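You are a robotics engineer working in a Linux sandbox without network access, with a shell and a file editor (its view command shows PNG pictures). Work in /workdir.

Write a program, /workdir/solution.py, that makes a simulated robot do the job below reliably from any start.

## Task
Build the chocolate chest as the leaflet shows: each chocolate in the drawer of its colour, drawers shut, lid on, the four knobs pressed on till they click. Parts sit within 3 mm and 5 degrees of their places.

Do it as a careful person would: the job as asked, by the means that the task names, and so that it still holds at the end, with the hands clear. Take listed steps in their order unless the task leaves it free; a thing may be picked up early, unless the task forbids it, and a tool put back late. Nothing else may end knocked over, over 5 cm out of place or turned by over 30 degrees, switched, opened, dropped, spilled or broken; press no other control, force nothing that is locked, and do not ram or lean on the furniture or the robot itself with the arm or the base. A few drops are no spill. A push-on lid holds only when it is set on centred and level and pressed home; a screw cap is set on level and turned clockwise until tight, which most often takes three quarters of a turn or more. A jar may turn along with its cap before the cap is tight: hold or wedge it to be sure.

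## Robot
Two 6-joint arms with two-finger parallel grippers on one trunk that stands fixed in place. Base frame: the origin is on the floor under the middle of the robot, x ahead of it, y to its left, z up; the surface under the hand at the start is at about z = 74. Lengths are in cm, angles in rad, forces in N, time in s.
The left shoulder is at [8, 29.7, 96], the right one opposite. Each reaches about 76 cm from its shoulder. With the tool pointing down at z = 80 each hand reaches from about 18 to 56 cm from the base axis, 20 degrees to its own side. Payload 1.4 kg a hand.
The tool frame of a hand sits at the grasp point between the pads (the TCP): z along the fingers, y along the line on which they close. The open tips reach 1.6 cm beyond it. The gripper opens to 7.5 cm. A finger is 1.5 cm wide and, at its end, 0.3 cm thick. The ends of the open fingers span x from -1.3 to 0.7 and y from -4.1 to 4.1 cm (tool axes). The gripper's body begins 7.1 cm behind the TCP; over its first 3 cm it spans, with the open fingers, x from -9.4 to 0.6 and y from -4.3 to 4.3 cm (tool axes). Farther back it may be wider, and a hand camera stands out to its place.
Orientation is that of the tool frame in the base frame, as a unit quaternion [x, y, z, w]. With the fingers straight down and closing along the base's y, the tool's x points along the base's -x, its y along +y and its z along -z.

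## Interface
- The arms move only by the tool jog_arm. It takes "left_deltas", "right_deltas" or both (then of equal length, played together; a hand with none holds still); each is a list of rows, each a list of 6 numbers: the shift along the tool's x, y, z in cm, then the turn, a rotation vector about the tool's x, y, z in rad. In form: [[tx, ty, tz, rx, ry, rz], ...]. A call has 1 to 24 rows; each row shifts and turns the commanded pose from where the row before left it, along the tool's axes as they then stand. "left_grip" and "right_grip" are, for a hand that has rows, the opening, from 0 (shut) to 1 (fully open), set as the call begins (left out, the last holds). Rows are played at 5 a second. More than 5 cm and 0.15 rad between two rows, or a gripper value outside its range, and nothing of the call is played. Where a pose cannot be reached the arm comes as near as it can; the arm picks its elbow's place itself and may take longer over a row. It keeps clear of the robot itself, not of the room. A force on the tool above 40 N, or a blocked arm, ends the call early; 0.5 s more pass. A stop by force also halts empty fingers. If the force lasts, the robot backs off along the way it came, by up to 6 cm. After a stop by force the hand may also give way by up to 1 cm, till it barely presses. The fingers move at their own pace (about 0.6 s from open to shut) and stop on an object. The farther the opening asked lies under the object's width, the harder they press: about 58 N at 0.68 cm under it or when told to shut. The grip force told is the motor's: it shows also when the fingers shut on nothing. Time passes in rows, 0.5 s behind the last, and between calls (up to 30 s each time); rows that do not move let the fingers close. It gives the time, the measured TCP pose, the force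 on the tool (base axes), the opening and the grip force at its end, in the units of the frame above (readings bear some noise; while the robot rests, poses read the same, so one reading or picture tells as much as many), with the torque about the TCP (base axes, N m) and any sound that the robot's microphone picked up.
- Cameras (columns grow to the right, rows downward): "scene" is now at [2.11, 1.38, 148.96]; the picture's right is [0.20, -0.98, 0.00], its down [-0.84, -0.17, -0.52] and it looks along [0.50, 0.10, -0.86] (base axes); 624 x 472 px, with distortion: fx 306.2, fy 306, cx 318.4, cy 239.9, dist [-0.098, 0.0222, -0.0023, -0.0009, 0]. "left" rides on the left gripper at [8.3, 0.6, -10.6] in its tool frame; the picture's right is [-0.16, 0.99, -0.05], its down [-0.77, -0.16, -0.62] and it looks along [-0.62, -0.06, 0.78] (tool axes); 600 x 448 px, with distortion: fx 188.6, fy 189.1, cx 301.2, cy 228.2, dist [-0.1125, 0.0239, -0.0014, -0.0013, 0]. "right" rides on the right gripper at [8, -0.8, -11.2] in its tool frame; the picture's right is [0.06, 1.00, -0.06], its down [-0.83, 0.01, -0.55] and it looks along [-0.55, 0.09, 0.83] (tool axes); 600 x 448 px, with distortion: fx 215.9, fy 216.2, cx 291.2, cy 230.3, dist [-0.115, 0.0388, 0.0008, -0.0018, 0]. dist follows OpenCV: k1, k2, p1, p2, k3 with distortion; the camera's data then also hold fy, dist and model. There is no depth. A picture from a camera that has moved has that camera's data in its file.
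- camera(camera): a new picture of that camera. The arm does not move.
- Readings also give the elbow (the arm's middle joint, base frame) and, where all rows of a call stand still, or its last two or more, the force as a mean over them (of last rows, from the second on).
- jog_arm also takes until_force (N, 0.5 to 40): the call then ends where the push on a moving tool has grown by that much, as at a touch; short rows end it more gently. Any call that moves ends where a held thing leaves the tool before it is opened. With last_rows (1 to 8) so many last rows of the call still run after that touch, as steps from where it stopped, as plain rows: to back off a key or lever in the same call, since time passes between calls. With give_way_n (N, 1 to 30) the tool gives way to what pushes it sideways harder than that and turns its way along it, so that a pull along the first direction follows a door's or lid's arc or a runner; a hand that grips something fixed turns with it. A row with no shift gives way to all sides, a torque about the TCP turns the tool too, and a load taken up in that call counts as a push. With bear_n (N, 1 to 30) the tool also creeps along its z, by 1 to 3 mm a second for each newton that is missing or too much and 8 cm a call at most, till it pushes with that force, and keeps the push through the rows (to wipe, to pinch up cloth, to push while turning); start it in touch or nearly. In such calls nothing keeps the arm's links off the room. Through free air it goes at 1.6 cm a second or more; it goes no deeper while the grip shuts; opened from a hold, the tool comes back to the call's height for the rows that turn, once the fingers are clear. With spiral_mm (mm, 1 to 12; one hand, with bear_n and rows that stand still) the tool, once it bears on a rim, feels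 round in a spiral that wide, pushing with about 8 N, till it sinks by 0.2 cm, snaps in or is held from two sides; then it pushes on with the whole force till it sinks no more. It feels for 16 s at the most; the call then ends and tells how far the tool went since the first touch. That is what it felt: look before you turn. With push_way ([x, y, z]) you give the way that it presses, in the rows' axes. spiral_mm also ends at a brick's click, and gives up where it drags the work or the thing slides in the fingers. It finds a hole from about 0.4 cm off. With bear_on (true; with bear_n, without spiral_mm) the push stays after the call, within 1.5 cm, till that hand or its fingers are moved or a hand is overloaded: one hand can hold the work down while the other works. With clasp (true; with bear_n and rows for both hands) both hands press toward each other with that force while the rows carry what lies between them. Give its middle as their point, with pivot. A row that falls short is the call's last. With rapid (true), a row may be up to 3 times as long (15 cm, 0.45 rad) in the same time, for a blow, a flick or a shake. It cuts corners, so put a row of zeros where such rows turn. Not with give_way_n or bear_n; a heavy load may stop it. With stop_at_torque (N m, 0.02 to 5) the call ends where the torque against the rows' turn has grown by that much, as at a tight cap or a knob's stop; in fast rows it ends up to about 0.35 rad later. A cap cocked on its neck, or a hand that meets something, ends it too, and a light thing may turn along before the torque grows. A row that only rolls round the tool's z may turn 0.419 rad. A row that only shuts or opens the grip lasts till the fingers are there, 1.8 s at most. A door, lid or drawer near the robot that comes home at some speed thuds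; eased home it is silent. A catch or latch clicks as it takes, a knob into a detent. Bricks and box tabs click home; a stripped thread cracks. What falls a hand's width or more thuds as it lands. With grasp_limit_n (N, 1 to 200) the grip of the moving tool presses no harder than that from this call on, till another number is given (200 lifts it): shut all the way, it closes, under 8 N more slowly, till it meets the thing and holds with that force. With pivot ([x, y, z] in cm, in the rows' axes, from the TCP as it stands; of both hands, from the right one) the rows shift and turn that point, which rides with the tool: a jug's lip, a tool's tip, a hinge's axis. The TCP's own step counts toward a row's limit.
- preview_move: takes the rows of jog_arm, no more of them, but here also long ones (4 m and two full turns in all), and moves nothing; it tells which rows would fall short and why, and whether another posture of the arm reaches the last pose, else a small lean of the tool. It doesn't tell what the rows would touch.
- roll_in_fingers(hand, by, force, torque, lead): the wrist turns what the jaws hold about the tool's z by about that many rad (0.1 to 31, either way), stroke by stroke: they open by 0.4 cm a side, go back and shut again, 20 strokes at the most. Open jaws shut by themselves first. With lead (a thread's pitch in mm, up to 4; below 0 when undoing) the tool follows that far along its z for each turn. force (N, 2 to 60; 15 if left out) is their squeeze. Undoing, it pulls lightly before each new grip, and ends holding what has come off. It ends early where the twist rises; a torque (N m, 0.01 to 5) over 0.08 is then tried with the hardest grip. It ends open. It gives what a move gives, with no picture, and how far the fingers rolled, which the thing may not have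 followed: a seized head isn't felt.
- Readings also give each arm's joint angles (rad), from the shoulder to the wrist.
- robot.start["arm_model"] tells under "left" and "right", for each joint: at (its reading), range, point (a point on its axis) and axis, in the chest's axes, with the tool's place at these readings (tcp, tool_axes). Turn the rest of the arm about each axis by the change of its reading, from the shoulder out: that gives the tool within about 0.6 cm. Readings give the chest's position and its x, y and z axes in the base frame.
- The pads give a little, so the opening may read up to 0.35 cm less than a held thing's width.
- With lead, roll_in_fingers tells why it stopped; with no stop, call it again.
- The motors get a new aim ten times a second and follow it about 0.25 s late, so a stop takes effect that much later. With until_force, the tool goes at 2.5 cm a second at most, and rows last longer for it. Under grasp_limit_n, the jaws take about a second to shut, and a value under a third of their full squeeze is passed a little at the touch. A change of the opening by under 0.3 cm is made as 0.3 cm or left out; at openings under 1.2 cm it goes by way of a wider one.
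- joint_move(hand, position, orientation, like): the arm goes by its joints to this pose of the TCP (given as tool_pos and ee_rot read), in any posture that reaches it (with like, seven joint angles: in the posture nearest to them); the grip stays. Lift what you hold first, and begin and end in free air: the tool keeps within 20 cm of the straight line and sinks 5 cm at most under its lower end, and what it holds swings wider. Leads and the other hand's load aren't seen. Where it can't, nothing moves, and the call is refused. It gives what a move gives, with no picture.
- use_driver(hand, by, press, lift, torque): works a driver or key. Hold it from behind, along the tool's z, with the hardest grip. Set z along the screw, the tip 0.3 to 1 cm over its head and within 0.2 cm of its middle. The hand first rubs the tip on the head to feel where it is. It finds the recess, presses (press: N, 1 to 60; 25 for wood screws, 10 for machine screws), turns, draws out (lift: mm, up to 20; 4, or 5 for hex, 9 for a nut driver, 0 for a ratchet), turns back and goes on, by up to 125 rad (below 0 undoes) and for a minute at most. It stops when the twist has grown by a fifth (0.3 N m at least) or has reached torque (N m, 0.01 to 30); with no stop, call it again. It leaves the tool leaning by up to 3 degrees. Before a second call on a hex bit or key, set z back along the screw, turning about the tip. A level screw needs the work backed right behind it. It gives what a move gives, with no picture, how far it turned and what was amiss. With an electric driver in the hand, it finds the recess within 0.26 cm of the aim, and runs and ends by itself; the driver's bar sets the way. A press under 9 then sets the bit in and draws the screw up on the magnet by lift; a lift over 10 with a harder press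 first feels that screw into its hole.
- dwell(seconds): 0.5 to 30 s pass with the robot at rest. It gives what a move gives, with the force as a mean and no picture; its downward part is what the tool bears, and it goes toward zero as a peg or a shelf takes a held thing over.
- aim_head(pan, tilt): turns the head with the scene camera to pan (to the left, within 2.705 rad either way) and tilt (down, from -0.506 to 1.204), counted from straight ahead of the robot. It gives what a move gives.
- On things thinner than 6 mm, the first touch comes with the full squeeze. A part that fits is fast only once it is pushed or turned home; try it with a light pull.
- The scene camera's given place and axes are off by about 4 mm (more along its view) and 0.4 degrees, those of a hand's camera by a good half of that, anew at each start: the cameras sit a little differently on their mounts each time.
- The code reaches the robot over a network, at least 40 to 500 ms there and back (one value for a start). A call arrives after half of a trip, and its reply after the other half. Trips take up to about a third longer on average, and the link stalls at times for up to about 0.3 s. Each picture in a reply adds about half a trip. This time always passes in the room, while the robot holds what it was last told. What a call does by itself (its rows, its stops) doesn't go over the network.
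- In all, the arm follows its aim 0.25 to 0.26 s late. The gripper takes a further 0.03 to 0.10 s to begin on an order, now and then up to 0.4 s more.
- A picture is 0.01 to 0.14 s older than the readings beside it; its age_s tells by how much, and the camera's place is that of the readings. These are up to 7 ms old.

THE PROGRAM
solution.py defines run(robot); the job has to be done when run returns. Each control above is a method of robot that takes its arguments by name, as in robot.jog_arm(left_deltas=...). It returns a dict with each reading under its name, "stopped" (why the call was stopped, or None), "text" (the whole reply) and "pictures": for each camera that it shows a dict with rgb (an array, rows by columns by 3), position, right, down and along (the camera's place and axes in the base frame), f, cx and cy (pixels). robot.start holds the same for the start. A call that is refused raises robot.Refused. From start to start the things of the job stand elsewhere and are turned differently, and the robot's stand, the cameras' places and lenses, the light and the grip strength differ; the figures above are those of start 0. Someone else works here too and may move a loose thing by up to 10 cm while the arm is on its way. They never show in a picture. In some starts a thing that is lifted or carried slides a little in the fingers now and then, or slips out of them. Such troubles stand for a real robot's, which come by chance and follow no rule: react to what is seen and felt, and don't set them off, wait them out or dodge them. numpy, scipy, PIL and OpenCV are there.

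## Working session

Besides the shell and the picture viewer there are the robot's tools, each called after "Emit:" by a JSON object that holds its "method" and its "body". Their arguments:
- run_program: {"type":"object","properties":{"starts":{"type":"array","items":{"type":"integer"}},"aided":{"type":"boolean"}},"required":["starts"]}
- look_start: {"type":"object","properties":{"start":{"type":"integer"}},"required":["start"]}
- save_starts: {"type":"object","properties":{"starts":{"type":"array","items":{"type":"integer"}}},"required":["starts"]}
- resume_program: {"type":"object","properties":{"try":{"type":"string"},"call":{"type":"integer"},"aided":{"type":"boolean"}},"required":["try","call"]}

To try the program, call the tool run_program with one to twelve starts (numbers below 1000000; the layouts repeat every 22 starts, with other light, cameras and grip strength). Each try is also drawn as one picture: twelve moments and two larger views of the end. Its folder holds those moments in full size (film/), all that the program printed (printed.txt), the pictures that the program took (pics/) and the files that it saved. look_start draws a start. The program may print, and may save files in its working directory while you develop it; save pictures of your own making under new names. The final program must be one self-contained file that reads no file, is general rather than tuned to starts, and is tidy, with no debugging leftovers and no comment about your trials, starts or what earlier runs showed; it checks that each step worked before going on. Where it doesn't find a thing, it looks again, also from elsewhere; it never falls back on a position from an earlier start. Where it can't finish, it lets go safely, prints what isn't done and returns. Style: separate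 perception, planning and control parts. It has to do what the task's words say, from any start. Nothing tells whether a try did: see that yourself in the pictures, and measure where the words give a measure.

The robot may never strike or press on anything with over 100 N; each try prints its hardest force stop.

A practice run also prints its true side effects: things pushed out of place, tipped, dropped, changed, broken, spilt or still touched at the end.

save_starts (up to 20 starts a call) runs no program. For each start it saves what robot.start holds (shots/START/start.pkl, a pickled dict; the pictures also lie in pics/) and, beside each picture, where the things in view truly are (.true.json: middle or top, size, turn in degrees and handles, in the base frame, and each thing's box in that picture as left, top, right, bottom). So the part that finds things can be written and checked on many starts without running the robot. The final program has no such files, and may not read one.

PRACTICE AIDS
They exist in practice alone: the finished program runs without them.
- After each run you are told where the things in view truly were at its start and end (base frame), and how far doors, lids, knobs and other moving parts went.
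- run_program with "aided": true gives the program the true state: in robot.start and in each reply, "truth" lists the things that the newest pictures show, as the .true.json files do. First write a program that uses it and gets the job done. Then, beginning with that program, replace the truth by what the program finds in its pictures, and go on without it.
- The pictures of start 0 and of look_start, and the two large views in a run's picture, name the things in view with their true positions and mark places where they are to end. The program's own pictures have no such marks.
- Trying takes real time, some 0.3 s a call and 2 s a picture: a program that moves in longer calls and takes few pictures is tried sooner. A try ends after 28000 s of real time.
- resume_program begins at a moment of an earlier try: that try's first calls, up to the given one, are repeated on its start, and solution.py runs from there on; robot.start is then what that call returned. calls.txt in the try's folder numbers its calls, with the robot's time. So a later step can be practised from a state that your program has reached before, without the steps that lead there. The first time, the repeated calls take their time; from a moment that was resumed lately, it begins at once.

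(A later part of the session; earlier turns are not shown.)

```bash
cd /workdir; cat src/a_*.py src/b_*.py src/c_*.py
```

```text
"""Build the chocolate chest with two soft arms.

The file has five parts: geometry, models, perception, planning and control, followed by
the job itself. Lengths are in cm, angles in rad, poses are 4 x 4 matrices.
"""
import itertools
import math
from contextlib import suppress
from functools import lru_cache
from types import SimpleNamespace

import cv2
import numpy as np
from scipy.spatial import ConvexHull
from scipy.spatial.transform import Rotation

cv2.setNumThreads(1)

# =============================================================================
# Geometry and arm kinematics
# =============================================================================

X, Y, Z = np.eye(3)
QUARTER = math.pi / 2
rad = math.radians
norm = np.linalg.norm


def rot_x(a):
    c, s = math.cos(a), math.sin(a)
    return np.array([[1, 0, 0], [0, c, -s], [0, s, c]])


def rot_y(a):
    c, s = math.cos(a), math.sin(a)
    return np.array([[c, 0, s], [0, 1, 0], [-s, 0, c]])


def rot_z(a):
    c, s = math.cos(a), math.sin(a)
    return np.array([[c, -s, 0], [s, c, 0], [0, 0, 1]])


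def skew(v):
    return np.array([[0, -v[2], v[1]], [v[2], 0, -v[0]], [-v[1], v[0], 0]])


def rot_exp(v):
    angle = norm(v)
    if angle < 1e-9:
        return np.eye(3) + skew(v)
    k = skew(np.asarray(v) / angle)
    return np.eye(3) + math.sin(angle) * k + (1 - math.cos(angle)) * k @ k


def rot_log(R):
    v = np.array([R[2, 1] - R[1, 2], R[0, 2] - R[2, 0], R[1, 0] - R[0, 1]]) / 2
    sin, cos = norm(v), (np.trace(R) - 1) / 2
    if sin < 1e-6:
        return v if cos > 0 else cv2.Rodrigues(np.ascontiguousarray(R))[0].ravel()
    return v * math.atan2(sin, cos) / sin


def pose(p=(0, 0, 0), R=None):
    T = np.eye(4)
    T[:3, 3] = p
    if R is not None:
        T[:3, :3] = R
    return T


def inv(T):
    return pose(-T[:3, 3] @ T[:3, :3], T[:3, :3].T)


def apply(T, points):
    return np.asarray(points) @ T[:3, :3].T + T[:3, 3]


def shifted(T, offset):
    return pose(T[:3, 3] + offset, T[:3, :3])


def twist(d):
    """The pose that shifts by d[:3] and turns by the rotation vector d[3:]."""
    return pose(d[:3], rot_exp(d[3:]))


def untwist(T):
    return np.concatenate([T[:3, 3], rot_log(T[:3, :3])])


def adjoint(T):
    """Carries a small twist from the frame T into the frame that T is given in."""
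    A = np.zeros((6, 6))
    A[:3, :3] = A[3:, 3:] = T[:3, :3]
    A[:3, 3:] = skew(T[:3, 3]) @ T[:3, :3]
    return A


def separation(A, B):
    """Distance and angle between two poses."""
    d = untwist(inv(A) @ B)
    return norm(d[:3]), norm(d[3:])


def straight(A, B, step, turn=0.12):
    """Poses on the straight way from A (left out) to B."""
    d = untwist(inv(A) @ B)
    count = int(max(norm(d[:3]) / step, norm(d[3:]) / turn)) + 1
    return [A @ twist(d * (i + 1) / count) for i in range(count)]


def yaw_of(T):
    return math.atan2(T[1, 0], T[0, 0])


def tilt_of(T):
    return math.acos(min(1.0, max(-1.0, T[2, 2])))


def wrap(angle, period=2 * math.pi):
    return (angle + period / 2) % period - period / 2


def unit(v):
    return v / np.maximum(norm(v, axis=-1, keepdims=True), 1e-12)


HANDS = ("left", "right")
ARM_BASE = {"left": np.array([6.0, 30.0, 96.0]), "right": np.array([6.0, -30.0, 96.0])}
TOOL_DOWN = np.diag([-1.0, 1.0, -1.0])
WRIST_IN_TOOL = np.array([-4.4, 0.0, -16.63])
SHOULDER_OFFSET, UPPER_ARM, FOREARM, WRIST_DROP = 2.0, 26.4, np.array([24.5, 0.0, 6.0]), 7.4
JOINT_LOW = np.array([-2.5, -1.536, -1.536, -3.106, -1.536, -2.059])
JOINT_HIGH = np.array([2.5, 2.059, 1.483, -0.035, 1.536, 2.059])


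def other(hand):
    return HANDS[1 - HANDS.index(hand)]


def chain(hand, q):
    """The tool pose, and a point and the axis of each joint."""
    R0 = rot_z(q[0])
    shoulder = ARM_BASE[hand] + R0[:, 0] * SHOULDER_OFFSET
    elbow = shoulder + R0 @ rot_y(q[1])[:, 2] * UPPER_ARM
    knuckle = elbow + R0 @ rot_y(q[1] + q[2]) @ FOREARM
    R3 = R0 @ rot_y(q[1] + q[2] + q[3])
    wrist = knuckle - R3[:, 2] * WRIST_DROP
    R = R3 @ rot_x(q[4]) @ rot_z(q[5]) @ TOOL_DOWN
    points = np.array([ARM_BASE[hand], shoulder, elbow, knuckle, wrist, wrist])
    axes = np.array([Z, R0[:, 1], R0[:, 1], R0[:, 1], R3[:, 0], -R[:, 2]])
    return pose(wrist - R @ WRIST_IN_TOOL, R), points, axes


def forward(hand, q):
    return chain(hand, q)[0]


def jacobian(hand, q):
    """Shift and turn of the TCP (base axes) for a turn of each joint."""
    T, points, axes = chain(hand, q)
    return np.vstack([np.cross(axes, T[:3, 3] - points).T, axes.T])


def read_joints(hand, reply):
    """The six joint angles, counted alike for both arms and refined by the finer tool reading."""
    sign, angles = -1 if hand == "left" else 1, reply[hand + "_joint angles"]
    q = np.array([sign * angles[0], angles[1], angles[3] - QUARTER, angles[4] - QUARTER,
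                  sign * (QUARTER - angles[5]), -sign * angles[6]])
    T, told = forward(hand, q), Rotation.from_quat(reply[hand + "_ee_rot"]).as_matrix()
    weights = np.array([0.05] * 3 + [0.8] * 3)
    error = np.r_[reply[hand + "_tool_pos"] - T[:3, 3], rot_log(told @ T[:3, :3].T)] * weights
    J = jacobian(hand, q) * weights[:, None]
    return q + np.linalg.solve(J.T @ J + np.eye(6), J.T @ error)


def gravity_torques(hand, q):
    """The load of the arm's own weight on each joint, in N m."""
    T, p, axes = chain(hand, q)
    centres = np.vstack([(p[:4] + p[1:5]) / 2, p[4], apply(T, (-3.5, 0, -10))])
    weights = np.outer([0, 12.8, 9.8, 4.4, 3.9, 7.8], -Z)
    return np.array([np.cross(centres[j:] - p[j], weights[j:]).sum(axis=0) @ axes[j]
                     for j in range(6)]) / 100


def inverse(hand, T, margin=0.0):
    """Joint angles for a tool pose, or None if they are not `margin` inside their ranges."""
    w = T[:3, 3] + T[:3, :3] @ WRIST_IN_TOOL - ARM_BASE[hand]
    q0 = math.atan2(w[1], w[0])
    M = rot_z(-q0) @ T[:3, :3] @ TOOL_DOWN
    pitch = math.atan2(M[0, 2], M[2, 2])
    x = math.hypot(w[0], w[1]) - SHOULDER_OFFSET + WRIST_DROP * math.sin(pitch)
    z = w[2] + WRIST_DROP * math.cos(pitch)
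    fore = math.hypot(FOREARM[0], FOREARM[2])
    cos = (x * x + z * z - UPPER_ARM ** 2 - fore ** 2) / (2 * UPPER_ARM * fore)
    if abs(cos) > 1:
        return None
    bend = math.acos(cos)
    q1 = math.atan2(x, z) - math.atan2(fore * math.sin(bend), UPPER_ARM + fore * cos)
    q2 = bend - math.pi / 2 + math.atan2(FOREARM[2], FOREARM[0])
    q = np.array([q0, q1, q2, pitch - q1 - q2, math.asin(min(1.0, max(-1.0, -M[1, 2]))),
                  math.atan2(M[1, 0], M[1, 1])])
    return q if joint_room(q) > margin else None


def joint_room(q):
    return min((q - JOINT_LOW).min(), (JOINT_HIGH - q).min())


def tool_axes(heading, pitch=0.0, roll=0.0):
    """Fingers down, camera looking toward `heading`; `pitch` swings the fingers ahead."""
    return rot_z(heading) @ rot_x(roll) @ rot_y(-pitch) @ TOOL_DOWN


# =============================================================================
# Models: every thing is a set of coloured convex solids
# =============================================================================

COLOURS = ("table", "white", "pink", "gold", "red", "green", "blue", "purple", "wood", "black",
           "brown", "unknown")
COLOUR = {name: i for i, name in enumerate(COLOURS)}
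FLAVOURS = ("red", "green", "blue", "purple")
MAX_PLANES = 14


def solid(colour, corners, planes, edges=(), is_round=False, traced=True):
    padding = np.tile([0.0, 0.0, 0.0, -1e3], (MAX_PLANES - len(planes), 1))
    return SimpleNamespace(colour=COLOUR[colour], corners=corners, edges=edges, is_round=is_round,
                           planes=np.vstack([planes, padding]), traced=traced)


def box(colour, xs, ys, zs, traced=True):
    spans = np.sort(np.array([xs, ys, zs], float), axis=1)
    corners = np.array(list(itertools.product(*spans)))
    planes = np.vstack([np.c_[-np.eye(3), spans[:, 0]], np.c_[np.eye(3), -spans[:, 1]]])
    edges = [(i, i | bit) for bit in (4, 2, 1) for i in range(8) if not i & bit]
    return solid(colour, corners, planes, edges, traced=traced)


def turned(colour, profile, frame=np.eye(4), traced=True):
    """A convex body of revolution about the frame's z; `profile` lists (radius, height)."""
    angles = np.arange(32) * math.pi / 16
    circle = np.c_[np.cos(angles), np.sin(angles), 0 * angles]
    corners = np.vstack([circle * r + Z * h for r, h in profile])
    normals = np.vstack([circle[::4], unit(circle[2::8] + Z), Z, -Z]) @ frame[:3, :3].T
    corners = apply(frame, corners)
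    planes = np.c_[normals, -(corners @ normals.T).max(axis=0)]
    return solid(colour, corners, planes, is_round=True, traced=traced)


def hull(colour, corners, traced=False):
    corners = np.array(corners, float)
    shell = ConvexHull(corners)
    faces = np.unique(shell.equations.round(5), axis=0)
    on_face = abs(corners @ faces[:, :3].T + faces[:, 3]) < 1e-3
    edges = [(i, j) for i, j in itertools.combinations(range(len(corners)), 2)
             if (on_face[i] & on_face[j]).sum() > 1]
    return solid(colour, corners, faces, edges, traced=traced)


class Shape:
    """Solids packed into arrays, with points strewn along their edges."""

    def __init__(self, solids, step=0.35):
        self.solids = solids
        self.planes = np.array([s.planes for s in solids])
        self.colours = np.array([s.colour for s in solids])
        self.traced = np.array([s.traced for s in solids])
        self.is_round = np.array([s.is_round for s in solids])
        self.boxes = np.array([list(itertools.product(*zip(s.corners.min(0), s.corners.max(0))))
                               for s in solids])
        self.low, self.high = self.boxes.min(axis=(0, 1)), self.boxes.max(axis=(0, 1))
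        self.middle, self.radius = (self.low + self.high) / 2, norm(self.high - self.low) / 2
        rows = [np.zeros((0, 7))]
        for index, s in enumerate(solids):
            for i, j in s.edges:
                span = s.corners[j] - s.corners[i]
                count = int(norm(span) / step)
                rows.append(np.tile([*s.corners[i], *unit(span), index], (count, 1)))
                rows[-1][:, :3] += np.outer(np.arange(count) + 0.5, span) / max(count, 1)
        rows = np.vstack(rows)
        self.points, self.tangents, self.owner = rows[:, :3], rows[:, 3:6], rows[:, 6].astype(int)
        skin = np.vstack([s.corners[::1 + s.is_round] for s in solids] + [self.points])
        self.skin = skin[np.sort(np.unique((skin / 0.13).round(), axis=0, return_index=True)[1])]


def moved_planes(planes, T, scale=1.0):
    normals = planes[..., :3] @ T[:3, :3].T
    return np.concatenate([normals, (planes[..., 3] * scale - normals @ T[:3, 3])[..., None]], -1)


def joined(pieces):
    """One shape made of several, each given with its pose."""
    if len(pieces) == 1:
        return pieces[0][0]
    return Shape([SimpleNamespace(**{**vars(s), "corners": apply(T, s.corners),
                                     "planes": moved_planes(s.planes, T)})
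                  for shape, T in pieces for s in shape.solids])


# The parts at scale 1. Each has its origin in the middle of its foot and its front toward -y.

def carcass_solids():
    side, wall, front, back, floor, rail, ledge, top = 6.15, 6.47, -3.38, 3.5, 0.79, 1.45, 4.24, 9.04
    solids = [box("white", (-7.49, 7.49), (-4.62, 4.62), (0, floor)),
              box("pink", (-wall, wall), (back, 3.82), (floor, top)),
              box("white", (-0.39, 0.39), (front, -3.14), (floor, rail))]
    for s in (-1, 1):
        solids += [box("pink", (s * side, s * wall), (front, back), (floor, top)),
                   box("white", (s * 5.9, s * side), (front, back), (floor, ledge), traced=False),
                   box("pink", (s * 5.93, s * side), (front, -3.13), (ledge, 8.6), traced=False),
                   box("white", (s * 0.18, s * 0.39), (-3.14, back), (floor, rail)),
                   box("white", (s * 0.18, s * 0.39), (2.7, back), (rail, ledge))]
        solids += [box("white", (s * wall, s * (wall + 0.015)), (y, y + 1.25), (floor, top - 0.01))
                   for y in -2.79 + 2.367 * np.arange(3)]
    return solids + [box("white", (x, x + 1.25), (3.82, 3.835), (floor, top - 0.01))
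                     for x in -5.56 + 2.467 * np.arange(5)]


def drawer_solids(colour):
    return [box(colour, (-2.666, 2.666), (-3.385, -3.065), (0, 3.29)),
            box(colour, (-2.666, 2.666), (3.185, 3.385), (0, 3.29)),
            box(colour, (-2.666, -2.46), (-3.065, 3.185), (0, 3.29)),
            box(colour, (2.46, 2.666), (-3.065, 3.185), (0, 3.29)),
            box(colour, (-2.46, 2.46), (-3.065, 3.185), (0, 0.3), traced=False),
            turned("gold", [(0.2, 0), (0.2, 0.25), (0.2, 0.5)], PEG),
            turned("brown", [(1.73, 0.3), (1.73, 1.01)], pose((0, 0.06, 0)), traced=False)]


def shelf_solids():
    return [box("white", (-6.08, 6.08), (-3.21, 3.21), (0, 0.26)),
            box("white", (-0.36, 0.36), (-3.21, 3.21), (0.26, 3.8)),
            box("white", (-6.08, -5.87), (-3.21, 3.21), (0.26, 3.8)),
            box("white", (5.87, 6.08), (-3.21, 3.21), (0.26, 3.8))]


def lid_solids():
    return [box("pink", (-6.86, 6.86), (-4.0, 4.0), (0, 1.1)),
            box("gold", (-6.87, 6.87), (-0.7, 0.7), (0, 1.11)),
            box("gold", (-0.7, 0.7), (-4.01, 4.01), (0, 1.11)),
            turned("gold", [(2.2, 1.1), (2.2, 2.2), (1.5, 3.1)], traced=False)]


def stand_solids():
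    return [box("wood", (-2.0, 2.0), (-4.5, 4.5), (0, STAND_FLOOR), traced=False),
            box("wood", (-0.5, -0.2), (-3.8, 3.8), (STAND_FLOOR, 1.8), traced=False),
            box("wood", (0.2, 0.5), (-3.8, 3.8), (STAND_FLOOR, 1.8), traced=False)]


@lru_cache(maxsize=None)
def shape_of(kind, flavour=None):
    if kind == "drawer":
        return Shape(drawer_solids(flavour))
    if kind == "chocolate":
        return Shape([turned(flavour, [(1.33, 0), (1.36, 0.75), (1.36, 1.5), (1.19, 1.89),
                                       (0.76, 2.17), (0.1, 2.27)])])
    if kind == "knob":
        return Shape([turned("gold", [(0.73, 0), (0.733, 0.43), (0.73, 0.86)]),
                      turned("gold", [(0.85, 0.86), (0.853, 1.27), (0.85, 1.68), (0.47, 1.79),
                                      (0.05, 1.84)])])
    if kind == "divider":
        return Shape([box("gold", (-0.14, 0.14), (-3.22, 3.22), (0, 3.44))])
    return Shape({"carcass": carcass_solids, "shelf": shelf_solids, "lid": lid_solids,
                  "stand": stand_solids}[kind]())


MAIN_COLOUR = {"carcass": "pink", "lid": "pink", "shelf": "white", "divider": "gold", "knob": "gold"}
BACK_WALL = 3.83
STAND_FLOOR = 0.65
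MAT = 0.09
PEG = pose((0, -3.385, 1.69), rot_x(math.pi / 2))
CUP = pose((0, 0.06, 0.3))
SEATS = {"divider": pose((0, 0.18, 0.79)), "shelf": pose((0, 0.18, 4.24)),
         "lid": pose((0, 0.22, 8.2))}
BAYS = [pose((x, 0.08, z)) for z in (0.79, 4.5) for x in (-3.13, 3.13)]

# The robot. A finger is given by cuts across it: z, its span in x, and its thickness at both edges.

PAD_MIDDLE = -0.05
FINGER_TIP = 1.6
FINGER_CUTS = ((FINGER_TIP, -0.62, 0.5, 0.2, 0.26), (-1.2, -2.6, 0.55, 0.45, 0.82),
               (-4.8, -5.6, 0.6, 1.6, 2.33), (-7.1, -9.2, 0.6, 2.4, 2.5))


def finger_solids(gap, side):
    rings = [[(x, PAD_MIDDLE + side * (gap / 2 + y), z)
              for x, thick in ((x0, t0), (x1, t1)) for y in (0, thick)]
             for z, x0, x1, t0, t1 in FINGER_CUTS]
    return [hull("black", lower + upper, traced=i == 0)
            for i, (lower, upper) in enumerate(zip(rings, rings[1:]))]


@lru_cache(maxsize=None)
def gripper_shape(gap):
    return Shape(finger_solids(gap, -1) + finger_solids(gap, 1) + [
        box("black", (-9.4, 0.8), (-4.6, 4.6), (-10.1, -6.6), traced=False),
        box("black", (-9.3, -6.5), (-4.6, 4.6), (-6.6, -5.3), traced=False),
        box("black", (-8.2, -0.6), (-3.8, 3.8), (-20, -10.1), traced=False)])


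@lru_cache(maxsize=None)
def link_shape(length, radius):
    return Shape([turned("unknown", [(radius, -3.5), (radius, length + 3.5)], traced=False)])


CAMERA_SHAPE = Shape([box("black", (-1.7, 1.7), (-1.7, 1.7), (-3.3, -0.1), traced=False)], 1.0)


def link_poses(hand, q):
    """The arm's links as cylinders, each with its pose."""
    points = chain(hand, q)[1]
    for a, b, radius in ((1, 2, 5.0), (2, 3, 5.5), (3, 4, 5.5)):
        span = points[b] - points[a]
        axes = rot_z(math.atan2(span[1], span[0])) @ rot_y(math.acos(unit(span)[2]))
        yield link_shape(round(norm(span)), radius), pose(points[a], axes)
```

```bash
cd /workdir; cat src/d_*.py src/e_*.py
```

```text
# =============================================================================
# Perception 1: pictures, colours and edges
# =============================================================================

BORDER = 30
NEAR = 1.0
TABLE_HEIGHT = 74.0
TABLE_TINT = np.array([-0.2, -0.15])
WORK_AREA = np.mgrid[28:60:1.5, -20:42:1.5].reshape(2, -1).T


def camera_pose(shot):
    u, _, v = np.linalg.svd(np.c_[shot["right"], shot["down"], shot["along"]])
    return pose(shot["position"], u @ v)


class Lens:
    """A camera's pictures as an ideal pinhole would take them."""

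    def __init__(self, shot):
        height, width = shot["rgb"].shape[:2]
        self.f = shot["f"]
        self.centre = np.array([shot["cx"], shot["cy"]]) + BORDER
        self.size = (width + 2 * BORDER, height + 2 * BORDER)
        real = np.array([[self.f, 0, shot["cx"]], [0, shot.get("fy", self.f), shot["cy"]], [0, 0, 1]])
        ideal = np.array([[self.f, 0, self.centre[0]], [0, self.f, self.centre[1]], [0, 0, 1]])
        self.maps = cv2.initUndistortRectifyMap(real, np.array(shot.get("dist", [0.0] * 5)), None,
                                                ideal, self.size, cv2.CV_32FC1)
        self.valid = ((self.maps[0] > 3) & (self.maps[0] < width - 4)
                      & (self.maps[1] > 3) & (self.maps[1] < height - 4))
        self.gain = np.ones(3, np.float32)
        self.balance(shot)

    def balance(self, shot):
        """Take out the colour cast, by the green of the table."""
        spots = np.c_[WORK_AREA, np.full(len(WORK_AREA), TABLE_HEIGHT)]
        points = apply(inv(camera_pose(shot)), spots)
        flat = cv2.blur(cv2.remap(np.asarray(shot["rgb"], "f4"), *self.maps, cv2.INTER_LINEAR), (5, 5))
        pixels = lookup(flat, self.project(points[self.sees(points)])) + 1
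        pixels = pixels[(pixels[:, 1] > 50) & (pixels[:, 1] < 245)]
        if len(pixels) < 30:
            return
        tint = np.log(pixels[:, ::2] / pixels[:, 1:2])
        alike = norm(tint[:, None] - tint, axis=2) < 0.06
        common = alike.sum(axis=1) > 0.4 * alike.sum(axis=1).max()
        green = tint[common][tint[common].sum(axis=1).argmin()]
        for _ in range(4):
            green = np.median(tint[norm(tint - green, axis=1) < 0.1], axis=0)
        red, blue = np.exp(TABLE_TINT - green)
        self.gain = np.array([red, 1, blue], np.float32)

    def develop(self, rgb):
        flat = cv2.remap(np.asarray(rgb, np.float32), *self.maps, cv2.INTER_LINEAR,
                         borderMode=cv2.BORDER_REPLICATE)
        glare = ramp(flat.min(axis=2, keepdims=True), 225, 250)
        return (flat + np.maximum(flat - 235, 0) * 1.5) * (self.gain + (1 - self.gain) * glare)

    def project(self, points):
        return points[..., :2] / np.maximum(points[..., 2:], 1e-3) * self.f + self.centre

    def rays(self, pixels):
        flat = (np.asarray(pixels, float) - self.centre) / self.f
        return np.concatenate([flat, np.ones_like(flat[..., :1])], axis=-1)

    def sees(self, points):
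        return (points[..., 2] > NEAR) & lookup(self.valid, self.project(points))


def lookup(image, pixels):
    column = np.clip(pixels[..., 0] + 0.5, 0, image.shape[1] - 1).astype(int)
    row = np.clip(pixels[..., 1] + 0.5, 0, image.shape[0] - 1).astype(int)
    return image[row, column]


def sample(image, pixels):
    return cv2.remap(image, pixels.astype(np.float32), None, cv2.INTER_LINEAR,
                     borderMode=cv2.BORDER_REPLICATE)


def ramp(x, zero, one):
    return np.clip((x - zero) / (one - zero), 0, 1)


# Hue and its half-width in degrees, then where the saturation fades in and out.
PALETTE = {
    "table": (133, 24, 0.08, 0.135, 0.24, 0.31),
    "white": (0, 400, -1.0, 0.0, 0.13, 0.22),
    "pink": (335, 26, 0.11, 0.19, 0.45, 0.53),
    "gold": (45, 18, 0.30, 0.44, 2.0, 3.0),
    "red": (356, 14, 0.42, 0.52, 2.0, 3.0),
    "green": (133, 22, 0.23, 0.31, 2.0, 3.0),
    "blue": (206, 18, 0.22, 0.33, 2.0, 3.0),
    "purple": (268, 22, 0.14, 0.24, 2.0, 3.0),
    "wood": (42, 25, 0.10, 0.17, 0.38, 0.48),
    "black": (0, 400, -1.0, 0.0, 0.32, 0.5),
    "brown": (10, 400, -1.0, 0.0, 2.0, 3.0),
    "unknown": (0, 400, -1.0, 0.0, 2.0, 3.0),
}
PALETTE_ROWS = np.array([PALETTE[name] for name in COLOURS], np.float32)


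def to_hsv(rgb):
    return cv2.cvtColor(np.asarray(rgb, np.float32), cv2.COLOR_RGB2HSV)


def likeness(hsv, colour):
    """How well pixels fit a colour (an index, or an array of them), from 0 to 1."""
    hue, width, s0, s1, s2, s3 = np.moveaxis(PALETTE_ROWS[colour], -1, 0)
    h, s, v = np.moveaxis(hsv, -1, 0)
    off = 180 - abs(abs(h - hue) - 180)
    s = s * (1 + (colour == COLOUR["white"]) * 0.55 * ramp(abs(h - 133), 80, 20))
    fit = ramp(off, width + 12, width) * ramp(s, s0, s1) * ramp(s, s3, s2)
    dark = (colour == COLOUR["black"]) | (colour == COLOUR["brown"])
    floor = np.where(colour == COLOUR["white"], np.float32(35), np.float32(8))
    return (fit * np.where(dark, ramp(v, 110, 75), ramp(v, floor, floor * 1.6))).astype("f4")


class Stage:
    """Bodies in a camera's frame. `placed` lists (shape, pose, scale); `mat` is the table top."""

    def __init__(self, lens, placed, mat):
        self.lens, self.placed = lens, placed
        self.up, self.level = mat[:3, 2], mat[:3, 2] @ mat[:3, 3]
        self.planes = np.vstack([moved_planes(s.planes, T, k) for s, T, k in placed]).astype("f4")
        self.colours = np.concatenate([s.colours for s, _, _ in placed] + [[COLOUR["table"]]])
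        counts = [len(s.solids) for s, _, _ in placed]
        self.first = np.cumsum([0] + counts)
        self.body = np.append(np.repeat(np.arange(len(placed)), counts), -1)
        corners = np.vstack([apply(T, s.boxes * k) for s, T, k in placed])
        pixels = lens.project(corners)
        self.low, self.high = pixels.min(axis=1) - 1, pixels.max(axis=1) + 1
        self.low[corners[..., 2].max(axis=1) < NEAR] = 1e9

    def cast(self, pixels, skip=None):
        """Depth, solid (-1 for none) and surface normal of what each pixel shows."""
        u, v = pixels[:, :1], pixels[:, 1:]
        ray, piece = np.nonzero((u > self.low[:, 0]) & (u < self.high[:, 0])
                                & (v > self.low[:, 1]) & (v < self.high[:, 1]))
        planes = self.planes[piece]
        slope = np.einsum("npk,nk->np", planes[..., :3], self.lens.rays(pixels).astype("f4")[ray])
        slope[abs(slope) < 1e-7] = 1e-7
        reach = -planes[..., 3] / slope
        entries = np.where(slope < 0, reach, -1e9)
        face = entries.argmax(axis=1)
        entry = entries[np.arange(len(face)), face]
        hit = (entry < np.where(slope > 0, reach, 1e9).min(axis=1)) & (entry > 0)
        if skip is not None:
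            hit &= piece != skip[ray]
        order = np.nonzero(hit)[0][np.argsort(-entry[hit])]
        depth, shown = np.full(len(pixels), 1e3), np.full(len(pixels), -1)
        normal = np.tile(self.up, (len(pixels), 1))
        depth[ray[order]], shown[ray[order]] = entry[order], piece[order]
        normal[ray[order]] = planes[order, face[order], :3]
        return depth, shown, normal

    def above_mat(self, points):
        return points + np.outer(np.maximum(self.level - points @ self.up, 0), self.up)

    def edge_points(self, index, spacing):
        """Points on a body's edges and round outlines, with their normals in the picture."""
        shape, T, scale = self.placed[index]
        keep = shape.traced[shape.owner]
        points = self.above_mat(apply(T, shape.points[keep] * scale))
        run = (self.lens.project(points + 0.35 * shape.tangents[keep] @ T[:3, :3].T)
               - self.lens.project(points))
        owner = shape.owner[keep]
        for k in np.nonzero(shape.is_round & shape.traced)[0]:
            corners = self.above_mat(apply(T, shape.solids[k].corners * scale))
            if corners[:, 2].min() < NEAR:
                continue
            rim = corners[cv2.convexHull(self.lens.project(corners).astype("f4"),
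                                         returnPoints=False)[:, 0]]
            ahead = np.roll(rim, -1, axis=0)
            for share in (0.25, 0.75):
                points = np.vstack([points, rim + share * (ahead - rim)])
                run = np.vstack([run, (self.lens.project(ahead) - self.lens.project(rim)) / 2])
                owner = np.append(owner, np.full(len(rim), k))
        seen = self.lens.sees(points)
        travelled = np.cumsum(np.minimum(norm(run, axis=1), spacing) * seen) / spacing
        keep = np.diff(np.floor(travelled + 0.5), prepend=0) > 0
        run = unit(run[keep])
        return points[keep], np.c_[run[:, 1], -run[:, 0]], owner[keep]

    def outline(self, index, spacing=3.0):
        """The visible edge points of a body, with what is to be seen on either side."""
        shape = self.placed[index][0]
        points, normals, owner = self.edge_points(index, spacing)
        pixels, own = self.lens.project(points), owner + self.first[index]
        is_round = shape.is_round[owner]
        steps = np.array([-3.5, -1.7, -0.25, 0.25, 1.7, 3.5])
        probes = pixels + steps[:, None, None] * normals
        depth, shown, facing = (a.reshape(6, len(points), *a.shape[1:]) for a in self.cast(
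            probes.reshape(-1, 2), np.tile(np.where(is_round, own, -1), 6)))
        visible = self.cast(pixels, np.where(is_round, own, -1))[0] > points[:, 2] - 0.04
        shown[:3, is_round] = own[is_round]
        colours = self.colours[shown]
        same = colours[2] == colours[3]
        brighter = (facing[3] - facing[2]) @ self.up * (colours[2] != COLOUR["black"])
        foreign = (colours == COLOUR["black"]) & (self.body[shown] != index)
        hidden = (foreign | (colours == COLOUR["unknown"])).any(axis=0)
        keep = (visible & ~hidden & (shown[2:4] == own).any(axis=0)
                & (~same | (abs(brighter) > 0.5) & ~is_round))
        keep &= same | (colours[1] != colours[4]) | (abs(brighter) > 0.5)
        return SimpleNamespace(points=points[keep], pixels=pixels[keep], normals=normals[keep],
                               before=colours[1][keep], after=colours[4][keep], owner=owner[keep],
                               polarity=(np.sign(brighter) * same)[keep])


def match_edges(image, outline, reach):
    """For each outline point: how far along its normal the edge lies, and how sure that is."""
    count = len(outline.pixels)
    steps = np.arange(-2 * reach - 4, 2 * reach + 5) / 2
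    line = outline.pixels[:, None] + steps[:, None] * outline.normals[:, None]
    along = (outline.normals[:, ::-1] * [1.2, -1.2])[:, None]
    profile = (sample(image, line - along) + sample(image, line) + sample(image, line + along)) / 3
    change = profile[:, 4:-2] - profile[:, 2:-4]
    strength = norm(change, axis=2)
    left, middle, right = strength[:, :-2], strength[:, 1:-1], strength[:, 2:]
    hsv = to_hsv(profile)
    before = likeness(hsv, outline.before[:, None])
    after = likeness(hsv, outline.after[:, None])
    fades = np.where(outline.before[:, None] == COLOUR["table"], 0, before[:, :-8] - before[:, 8:])
    grows = np.where(outline.after[:, None] == COLOUR["table"], 0, after[:, 8:] - after[:, :-8])
    fit = np.where((outline.before == outline.after)[:, None],
                   np.maximum(before[:, :-8], after[:, 8:]), np.maximum(fades, grows))
    agrees = change[:, 1:-1].sum(axis=2) * outline.polarity[:, None] >= 0
    contrast = middle / (hsv[:, 4:-4, 2] + 30)
    quality = (ramp(fit, 0.05, 0.6) * ramp(contrast, 0.02, 0.10) * agrees
               * (middle >= left) * (middle > right))
    offsets = steps[4:-4]
    best = (quality * np.sqrt(middle) * np.exp(-(offsets / reach) ** 2)).argmax(axis=1)
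    pick = np.arange(count), best
    bend = np.minimum(left[pick] - 2 * middle[pick] + right[pick], -1e-6)
    return offsets[best] + np.clip((left[pick] - right[pick]) / bend, -1, 1) / 4, quality[pick]


def pixel_jacobian(lens, points, origin):
    """How pixels move with a twist in the camera's frame, and with growth about `origin`."""
    x, y, z = points.T
    zero = np.zeros_like(z)
    shift = lens.f * np.stack([np.c_[1 / z, zero, -x / z ** 2], np.c_[zero, 1 / z, -y / z ** 2]], 1)
    turn = np.cross(points[:, None], shift)
    return np.concatenate([shift, turn, shift @ (points - origin)[:, :, None]], axis=2)


# =============================================================================
# Perception 2: one Kalman filter over the parts' poses and the robot's own errors
# =============================================================================

ON_TABLE = np.array([1, 1, 0, 0, 0, 0.2])
ANY_WAY = np.array([1, 1, 1, 0.2, 0.2, 0.2])
ON_RUNNERS = np.array([0.3, 1, 0.1, 0.03, 0.02, 0.08])
ON_PADS = np.array([1, 0.05, 1, 0.01, 0.25, 0.01])
JOINT_PLAY = 0.0034
JOINT_DRIFT = np.array([1.5, 1.2, 1.2, 2.0, 2.0, 2.5]) / 1000


class Part:
    """A thing on the table (parent None), in a hand (parent is its name) or on another part."""

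    def __init__(self, kind, flavour=None):
        self.kind, self.flavour = kind, flavour
        self.name = f"{flavour} {kind}" if flavour else kind
        self.shape = shape_of(kind, flavour)
        self.colour = COLOUR[flavour or MAIN_COLOUR.get(kind, "wood")]
        self.is_round = kind in ("chocolate", "knob")
        self.parent, self.local = None, np.eye(4)
        self.located, self.facing = False, 0.0

    def root(self):
        return self.parent.root() if isinstance(self.parent, Part) else self


def nudged(T, d):
    """T shifted and turned about its own origin, along the axes that it is given in."""
    return pose(T[:3, 3] + d[:3], rot_exp(d[3:]) @ T[:3, :3])


class Belief:
    def __init__(self, start):
        self.mean, self.cov, self.slots = np.zeros(0), np.zeros((0, 0)), {}
        self.parts, self.arms, self.mounts = [], {}, {}
        self.declare("scale", [0.05], [0.98])
        self.declare("table", [0.8], [TABLE_HEIGHT])
        self.declare("scene", [0.35, 0.35, 0.5, 0.006, 0.006, 0.006])
        for hand in HANDS:
            self.declare((hand, "offset"), [0.015] * 3 + [0.05] * 3)
            self.declare((hand, "play"), [0.001] * 6, [-JOINT_PLAY] + [-0.0007] * 5)
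            self.declare((hand, "sag"), [0.0015] * 3 + [0.003] * 3)
            self.declare((hand, "drift"), JOINT_DRIFT)
            self.declare((hand, "base"), [1.2] * 3 + [0.006, 0.012, 0], [0, 0, 0, 0, -0.01, 0])
            self.declare((hand, "mount"), [0.18] * 3 + [0.004] * 3)
        self.read(start)
        for hand in HANDS:
            told = forward(hand, self.arms[hand].q)
            self.mounts[hand] = inv(told) @ camera_pose(start["pictures"][hand])
            T, J = self.frame(hand)
            self.update((adjoint(pose(-T[:3, 3])) @ J)[:3], np.eye(3) / 0.7 ** 2,
                        (told[:3, 3] - T[:3, 3]) / 0.7 ** 2)

    def declare(self, name, sigma, mean=None):
        size, extra = len(self.mean), len(sigma)
        self.slots[name] = slice(size, size + extra)
        self.mean = np.append(self.mean, np.zeros(extra) if mean is None else mean)
        self.cov = np.pad(self.cov, (0, extra))
        self.loosen(name, sigma)

    def __getitem__(self, name):
        return self.mean[self.slots[name]]

    @property
    def scale(self):
        return self["scale"][0]

    @property
    def table(self):
        return self["table"][0]

    def scaled(self, T):
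        return pose(T[:3, 3] * self.scale, T[:3, :3])

    def loosen(self, name, sigma, keep=1.0):
        slot = self.slots[name]
        self.cov[slot] *= keep
        self.cov[:, slot] *= keep
        self.cov[slot, slot] += np.diag(np.square(sigma))

    def update(self, J, information, pull):
        """Take in a measurement of J @ change, given as information matrix and vector."""
        cross = self.cov @ J.T
        gain = cross @ np.linalg.inv(np.eye(len(J)) + information @ J @ cross)
        self.mean += gain @ pull
        self.cov -= gain @ information @ cross.T
        self.cov = (self.cov + self.cov.T) / 2
        for part in self.parts:
            part.local = nudged(part.local, self[part])
            self[part][:] = 0

    # The robot

    def read(self, reply):
        for hand in HANDS:
            q = read_joints(hand, reply)
            last = self.arms.get(hand, SimpleNamespace(q=q, play=np.zeros(6)))
            self.arms[hand] = SimpleNamespace(
                q=q, gap=reply[hand + "_finger_gap"],
                play=np.clip(last.play + (q - last.q) / JOINT_PLAY, -1, 1))
            travel = abs(q - last.q).max()
            keep = math.exp(-travel / 0.2 - 0.08 * (travel > 0.002))
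            self[hand, "drift"][:] *= keep
            self.loosen((hand, "drift"), JOINT_DRIFT * math.sqrt(1 - keep ** 2), keep)

    @staticmethod
    def joint_terms(hand, q, play):
        load = gravity_torques(hand, q)
        sag = np.concatenate([load[:3] - [0, 7, 6], np.tanh(load[3:] / 0.1)])
        return {"offset": 1, "drift": 1, "play": play, "sag": sag}

    def joint_error(self, hand, q, play=0):
        return sum(self[hand, name] * k for name, k in self.joint_terms(hand, q, play).items())

    def base_error(self, hand):
        return nudged(pose(ARM_BASE[hand]), self[hand, "base"]) @ pose(-ARM_BASE[hand])

    def tool_at(self, hand, q):
        """Where the tool truly is when the motors stand at q, leaving out the small errors."""
        return self.base_error(hand) @ forward(hand, q + self[hand, "offset"])

    def motors_for(self, hand, T, margin=0.0):
        """The reverse of tool_at; None if the pose is out of reach."""
        q = inverse(hand, inv(self.base_error(hand)) @ T, -0.2)
        if q is None:
            return None
        q = q - self[hand, "offset"]
        return q if joint_room(q) > margin else None

    def columns(self, name, block):
        J = np.zeros((len(block), len(self.mean)))
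        J[:, self.slots[name]] = block
        return J

    def frame(self, thing):
        """The pose of the table, a hand or a part, and how it moves with the state."""
        if thing is None:
            return pose(Z * self.table), self.columns("table", np.eye(6)[:, 2:3])
        if isinstance(thing, Part):
            carrier, J = self.frame(thing.parent)
            T = carrier @ thing.local
            return T, J + self.columns(thing, adjoint(pose(T[:3, 3], carrier[:3, :3])))
        arm = self.arms[thing]
        terms = self.joint_terms(thing, arm.q, arm.play)
        T, points, axes = chain(thing, arm.q + sum(self[thing, n] * k for n, k in terms.items()))
        screws = np.vstack([np.cross(points, axes).T, axes.T])
        J = sum(self.columns((thing, name), screws * k) for name, k in terms.items())
        return (self.base_error(thing) @ T,
                J + self.columns((thing, "base"), adjoint(pose(ARM_BASE[thing]))))

    def pose(self, thing):
        return self.frame(thing)[0]

    def camera(self, name, told=None):
        if name == "scene":
            T = told @ twist(self["scene"])
            return T, self.columns("scene", adjoint(T))
        tool, J = self.frame(name)
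        T = tool @ self.mounts[name] @ twist(self[name, "mount"])
        return T, J + self.columns((name, "mount"), adjoint(T))

    def robot_bodies(self, hand, q=None, gap=None):
        """Gripper, camera and links as (shape, pose, scale), as they are or at motor angles q."""
        arm = self.arms[hand]
        tool = self.pose(hand) if q is None else self.tool_at(hand, q)
        links = link_poses(hand, (arm.q if q is None else q) + self[hand, "offset"])
        return [(gripper_shape(round(max(arm.gap if gap is None else gap, 0) * 50) / 50), tool, 1),
                (CAMERA_SHAPE, tool @ self.mounts[hand], 1)] + [
                    (shape, self.base_error(hand) @ T, 1) for shape, T in links]

    # The parts

    def add_part(self, kind, flavour=None):
        part = Part(kind, flavour)
        self.parts.append(part)
        self.declare(part, np.zeros(6))
        return part

    def located(self):
        return [part for part in self.parts if part.located and part.root().located]

    def family(self, part, without=()):
        """The part and all that it carries."""
        return [part] + [kin for child in self.parts
                         if child.parent is part and child.located and child not in without
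                         for kin in self.family(child, without)]

    def pieces(self, part, without=()):
        """The shapes of a part's family, and their poses on that part at scale 1."""
        poses = {kin: inv(self.pose(part)) @ self.pose(kin) for kin in self.family(part, without)}
        return [(kin.shape, pose(T[:3, 3] / self.scale, T[:3, :3])) for kin, T in poses.items()]

    def put(self, part, parent, local, sigma):
        part.parent, part.local, part.located = parent, local, True
        self.loosen(part, sigma, keep=0)

    def attach(self, part, parent):
        """Let the part ride on another parent from now on, without moving it."""
        (T, J), (carrier, carrier_J) = self.frame(part), self.frame(parent)
        change = np.eye(len(self.mean))
        change[self.slots[part]] = adjoint(inv(pose(T[:3, 3], carrier[:3, :3]))) @ (J - carrier_J)
        self.cov = change @ self.cov @ change.T
        part.parent, part.local = parent, inv(carrier) @ T
```

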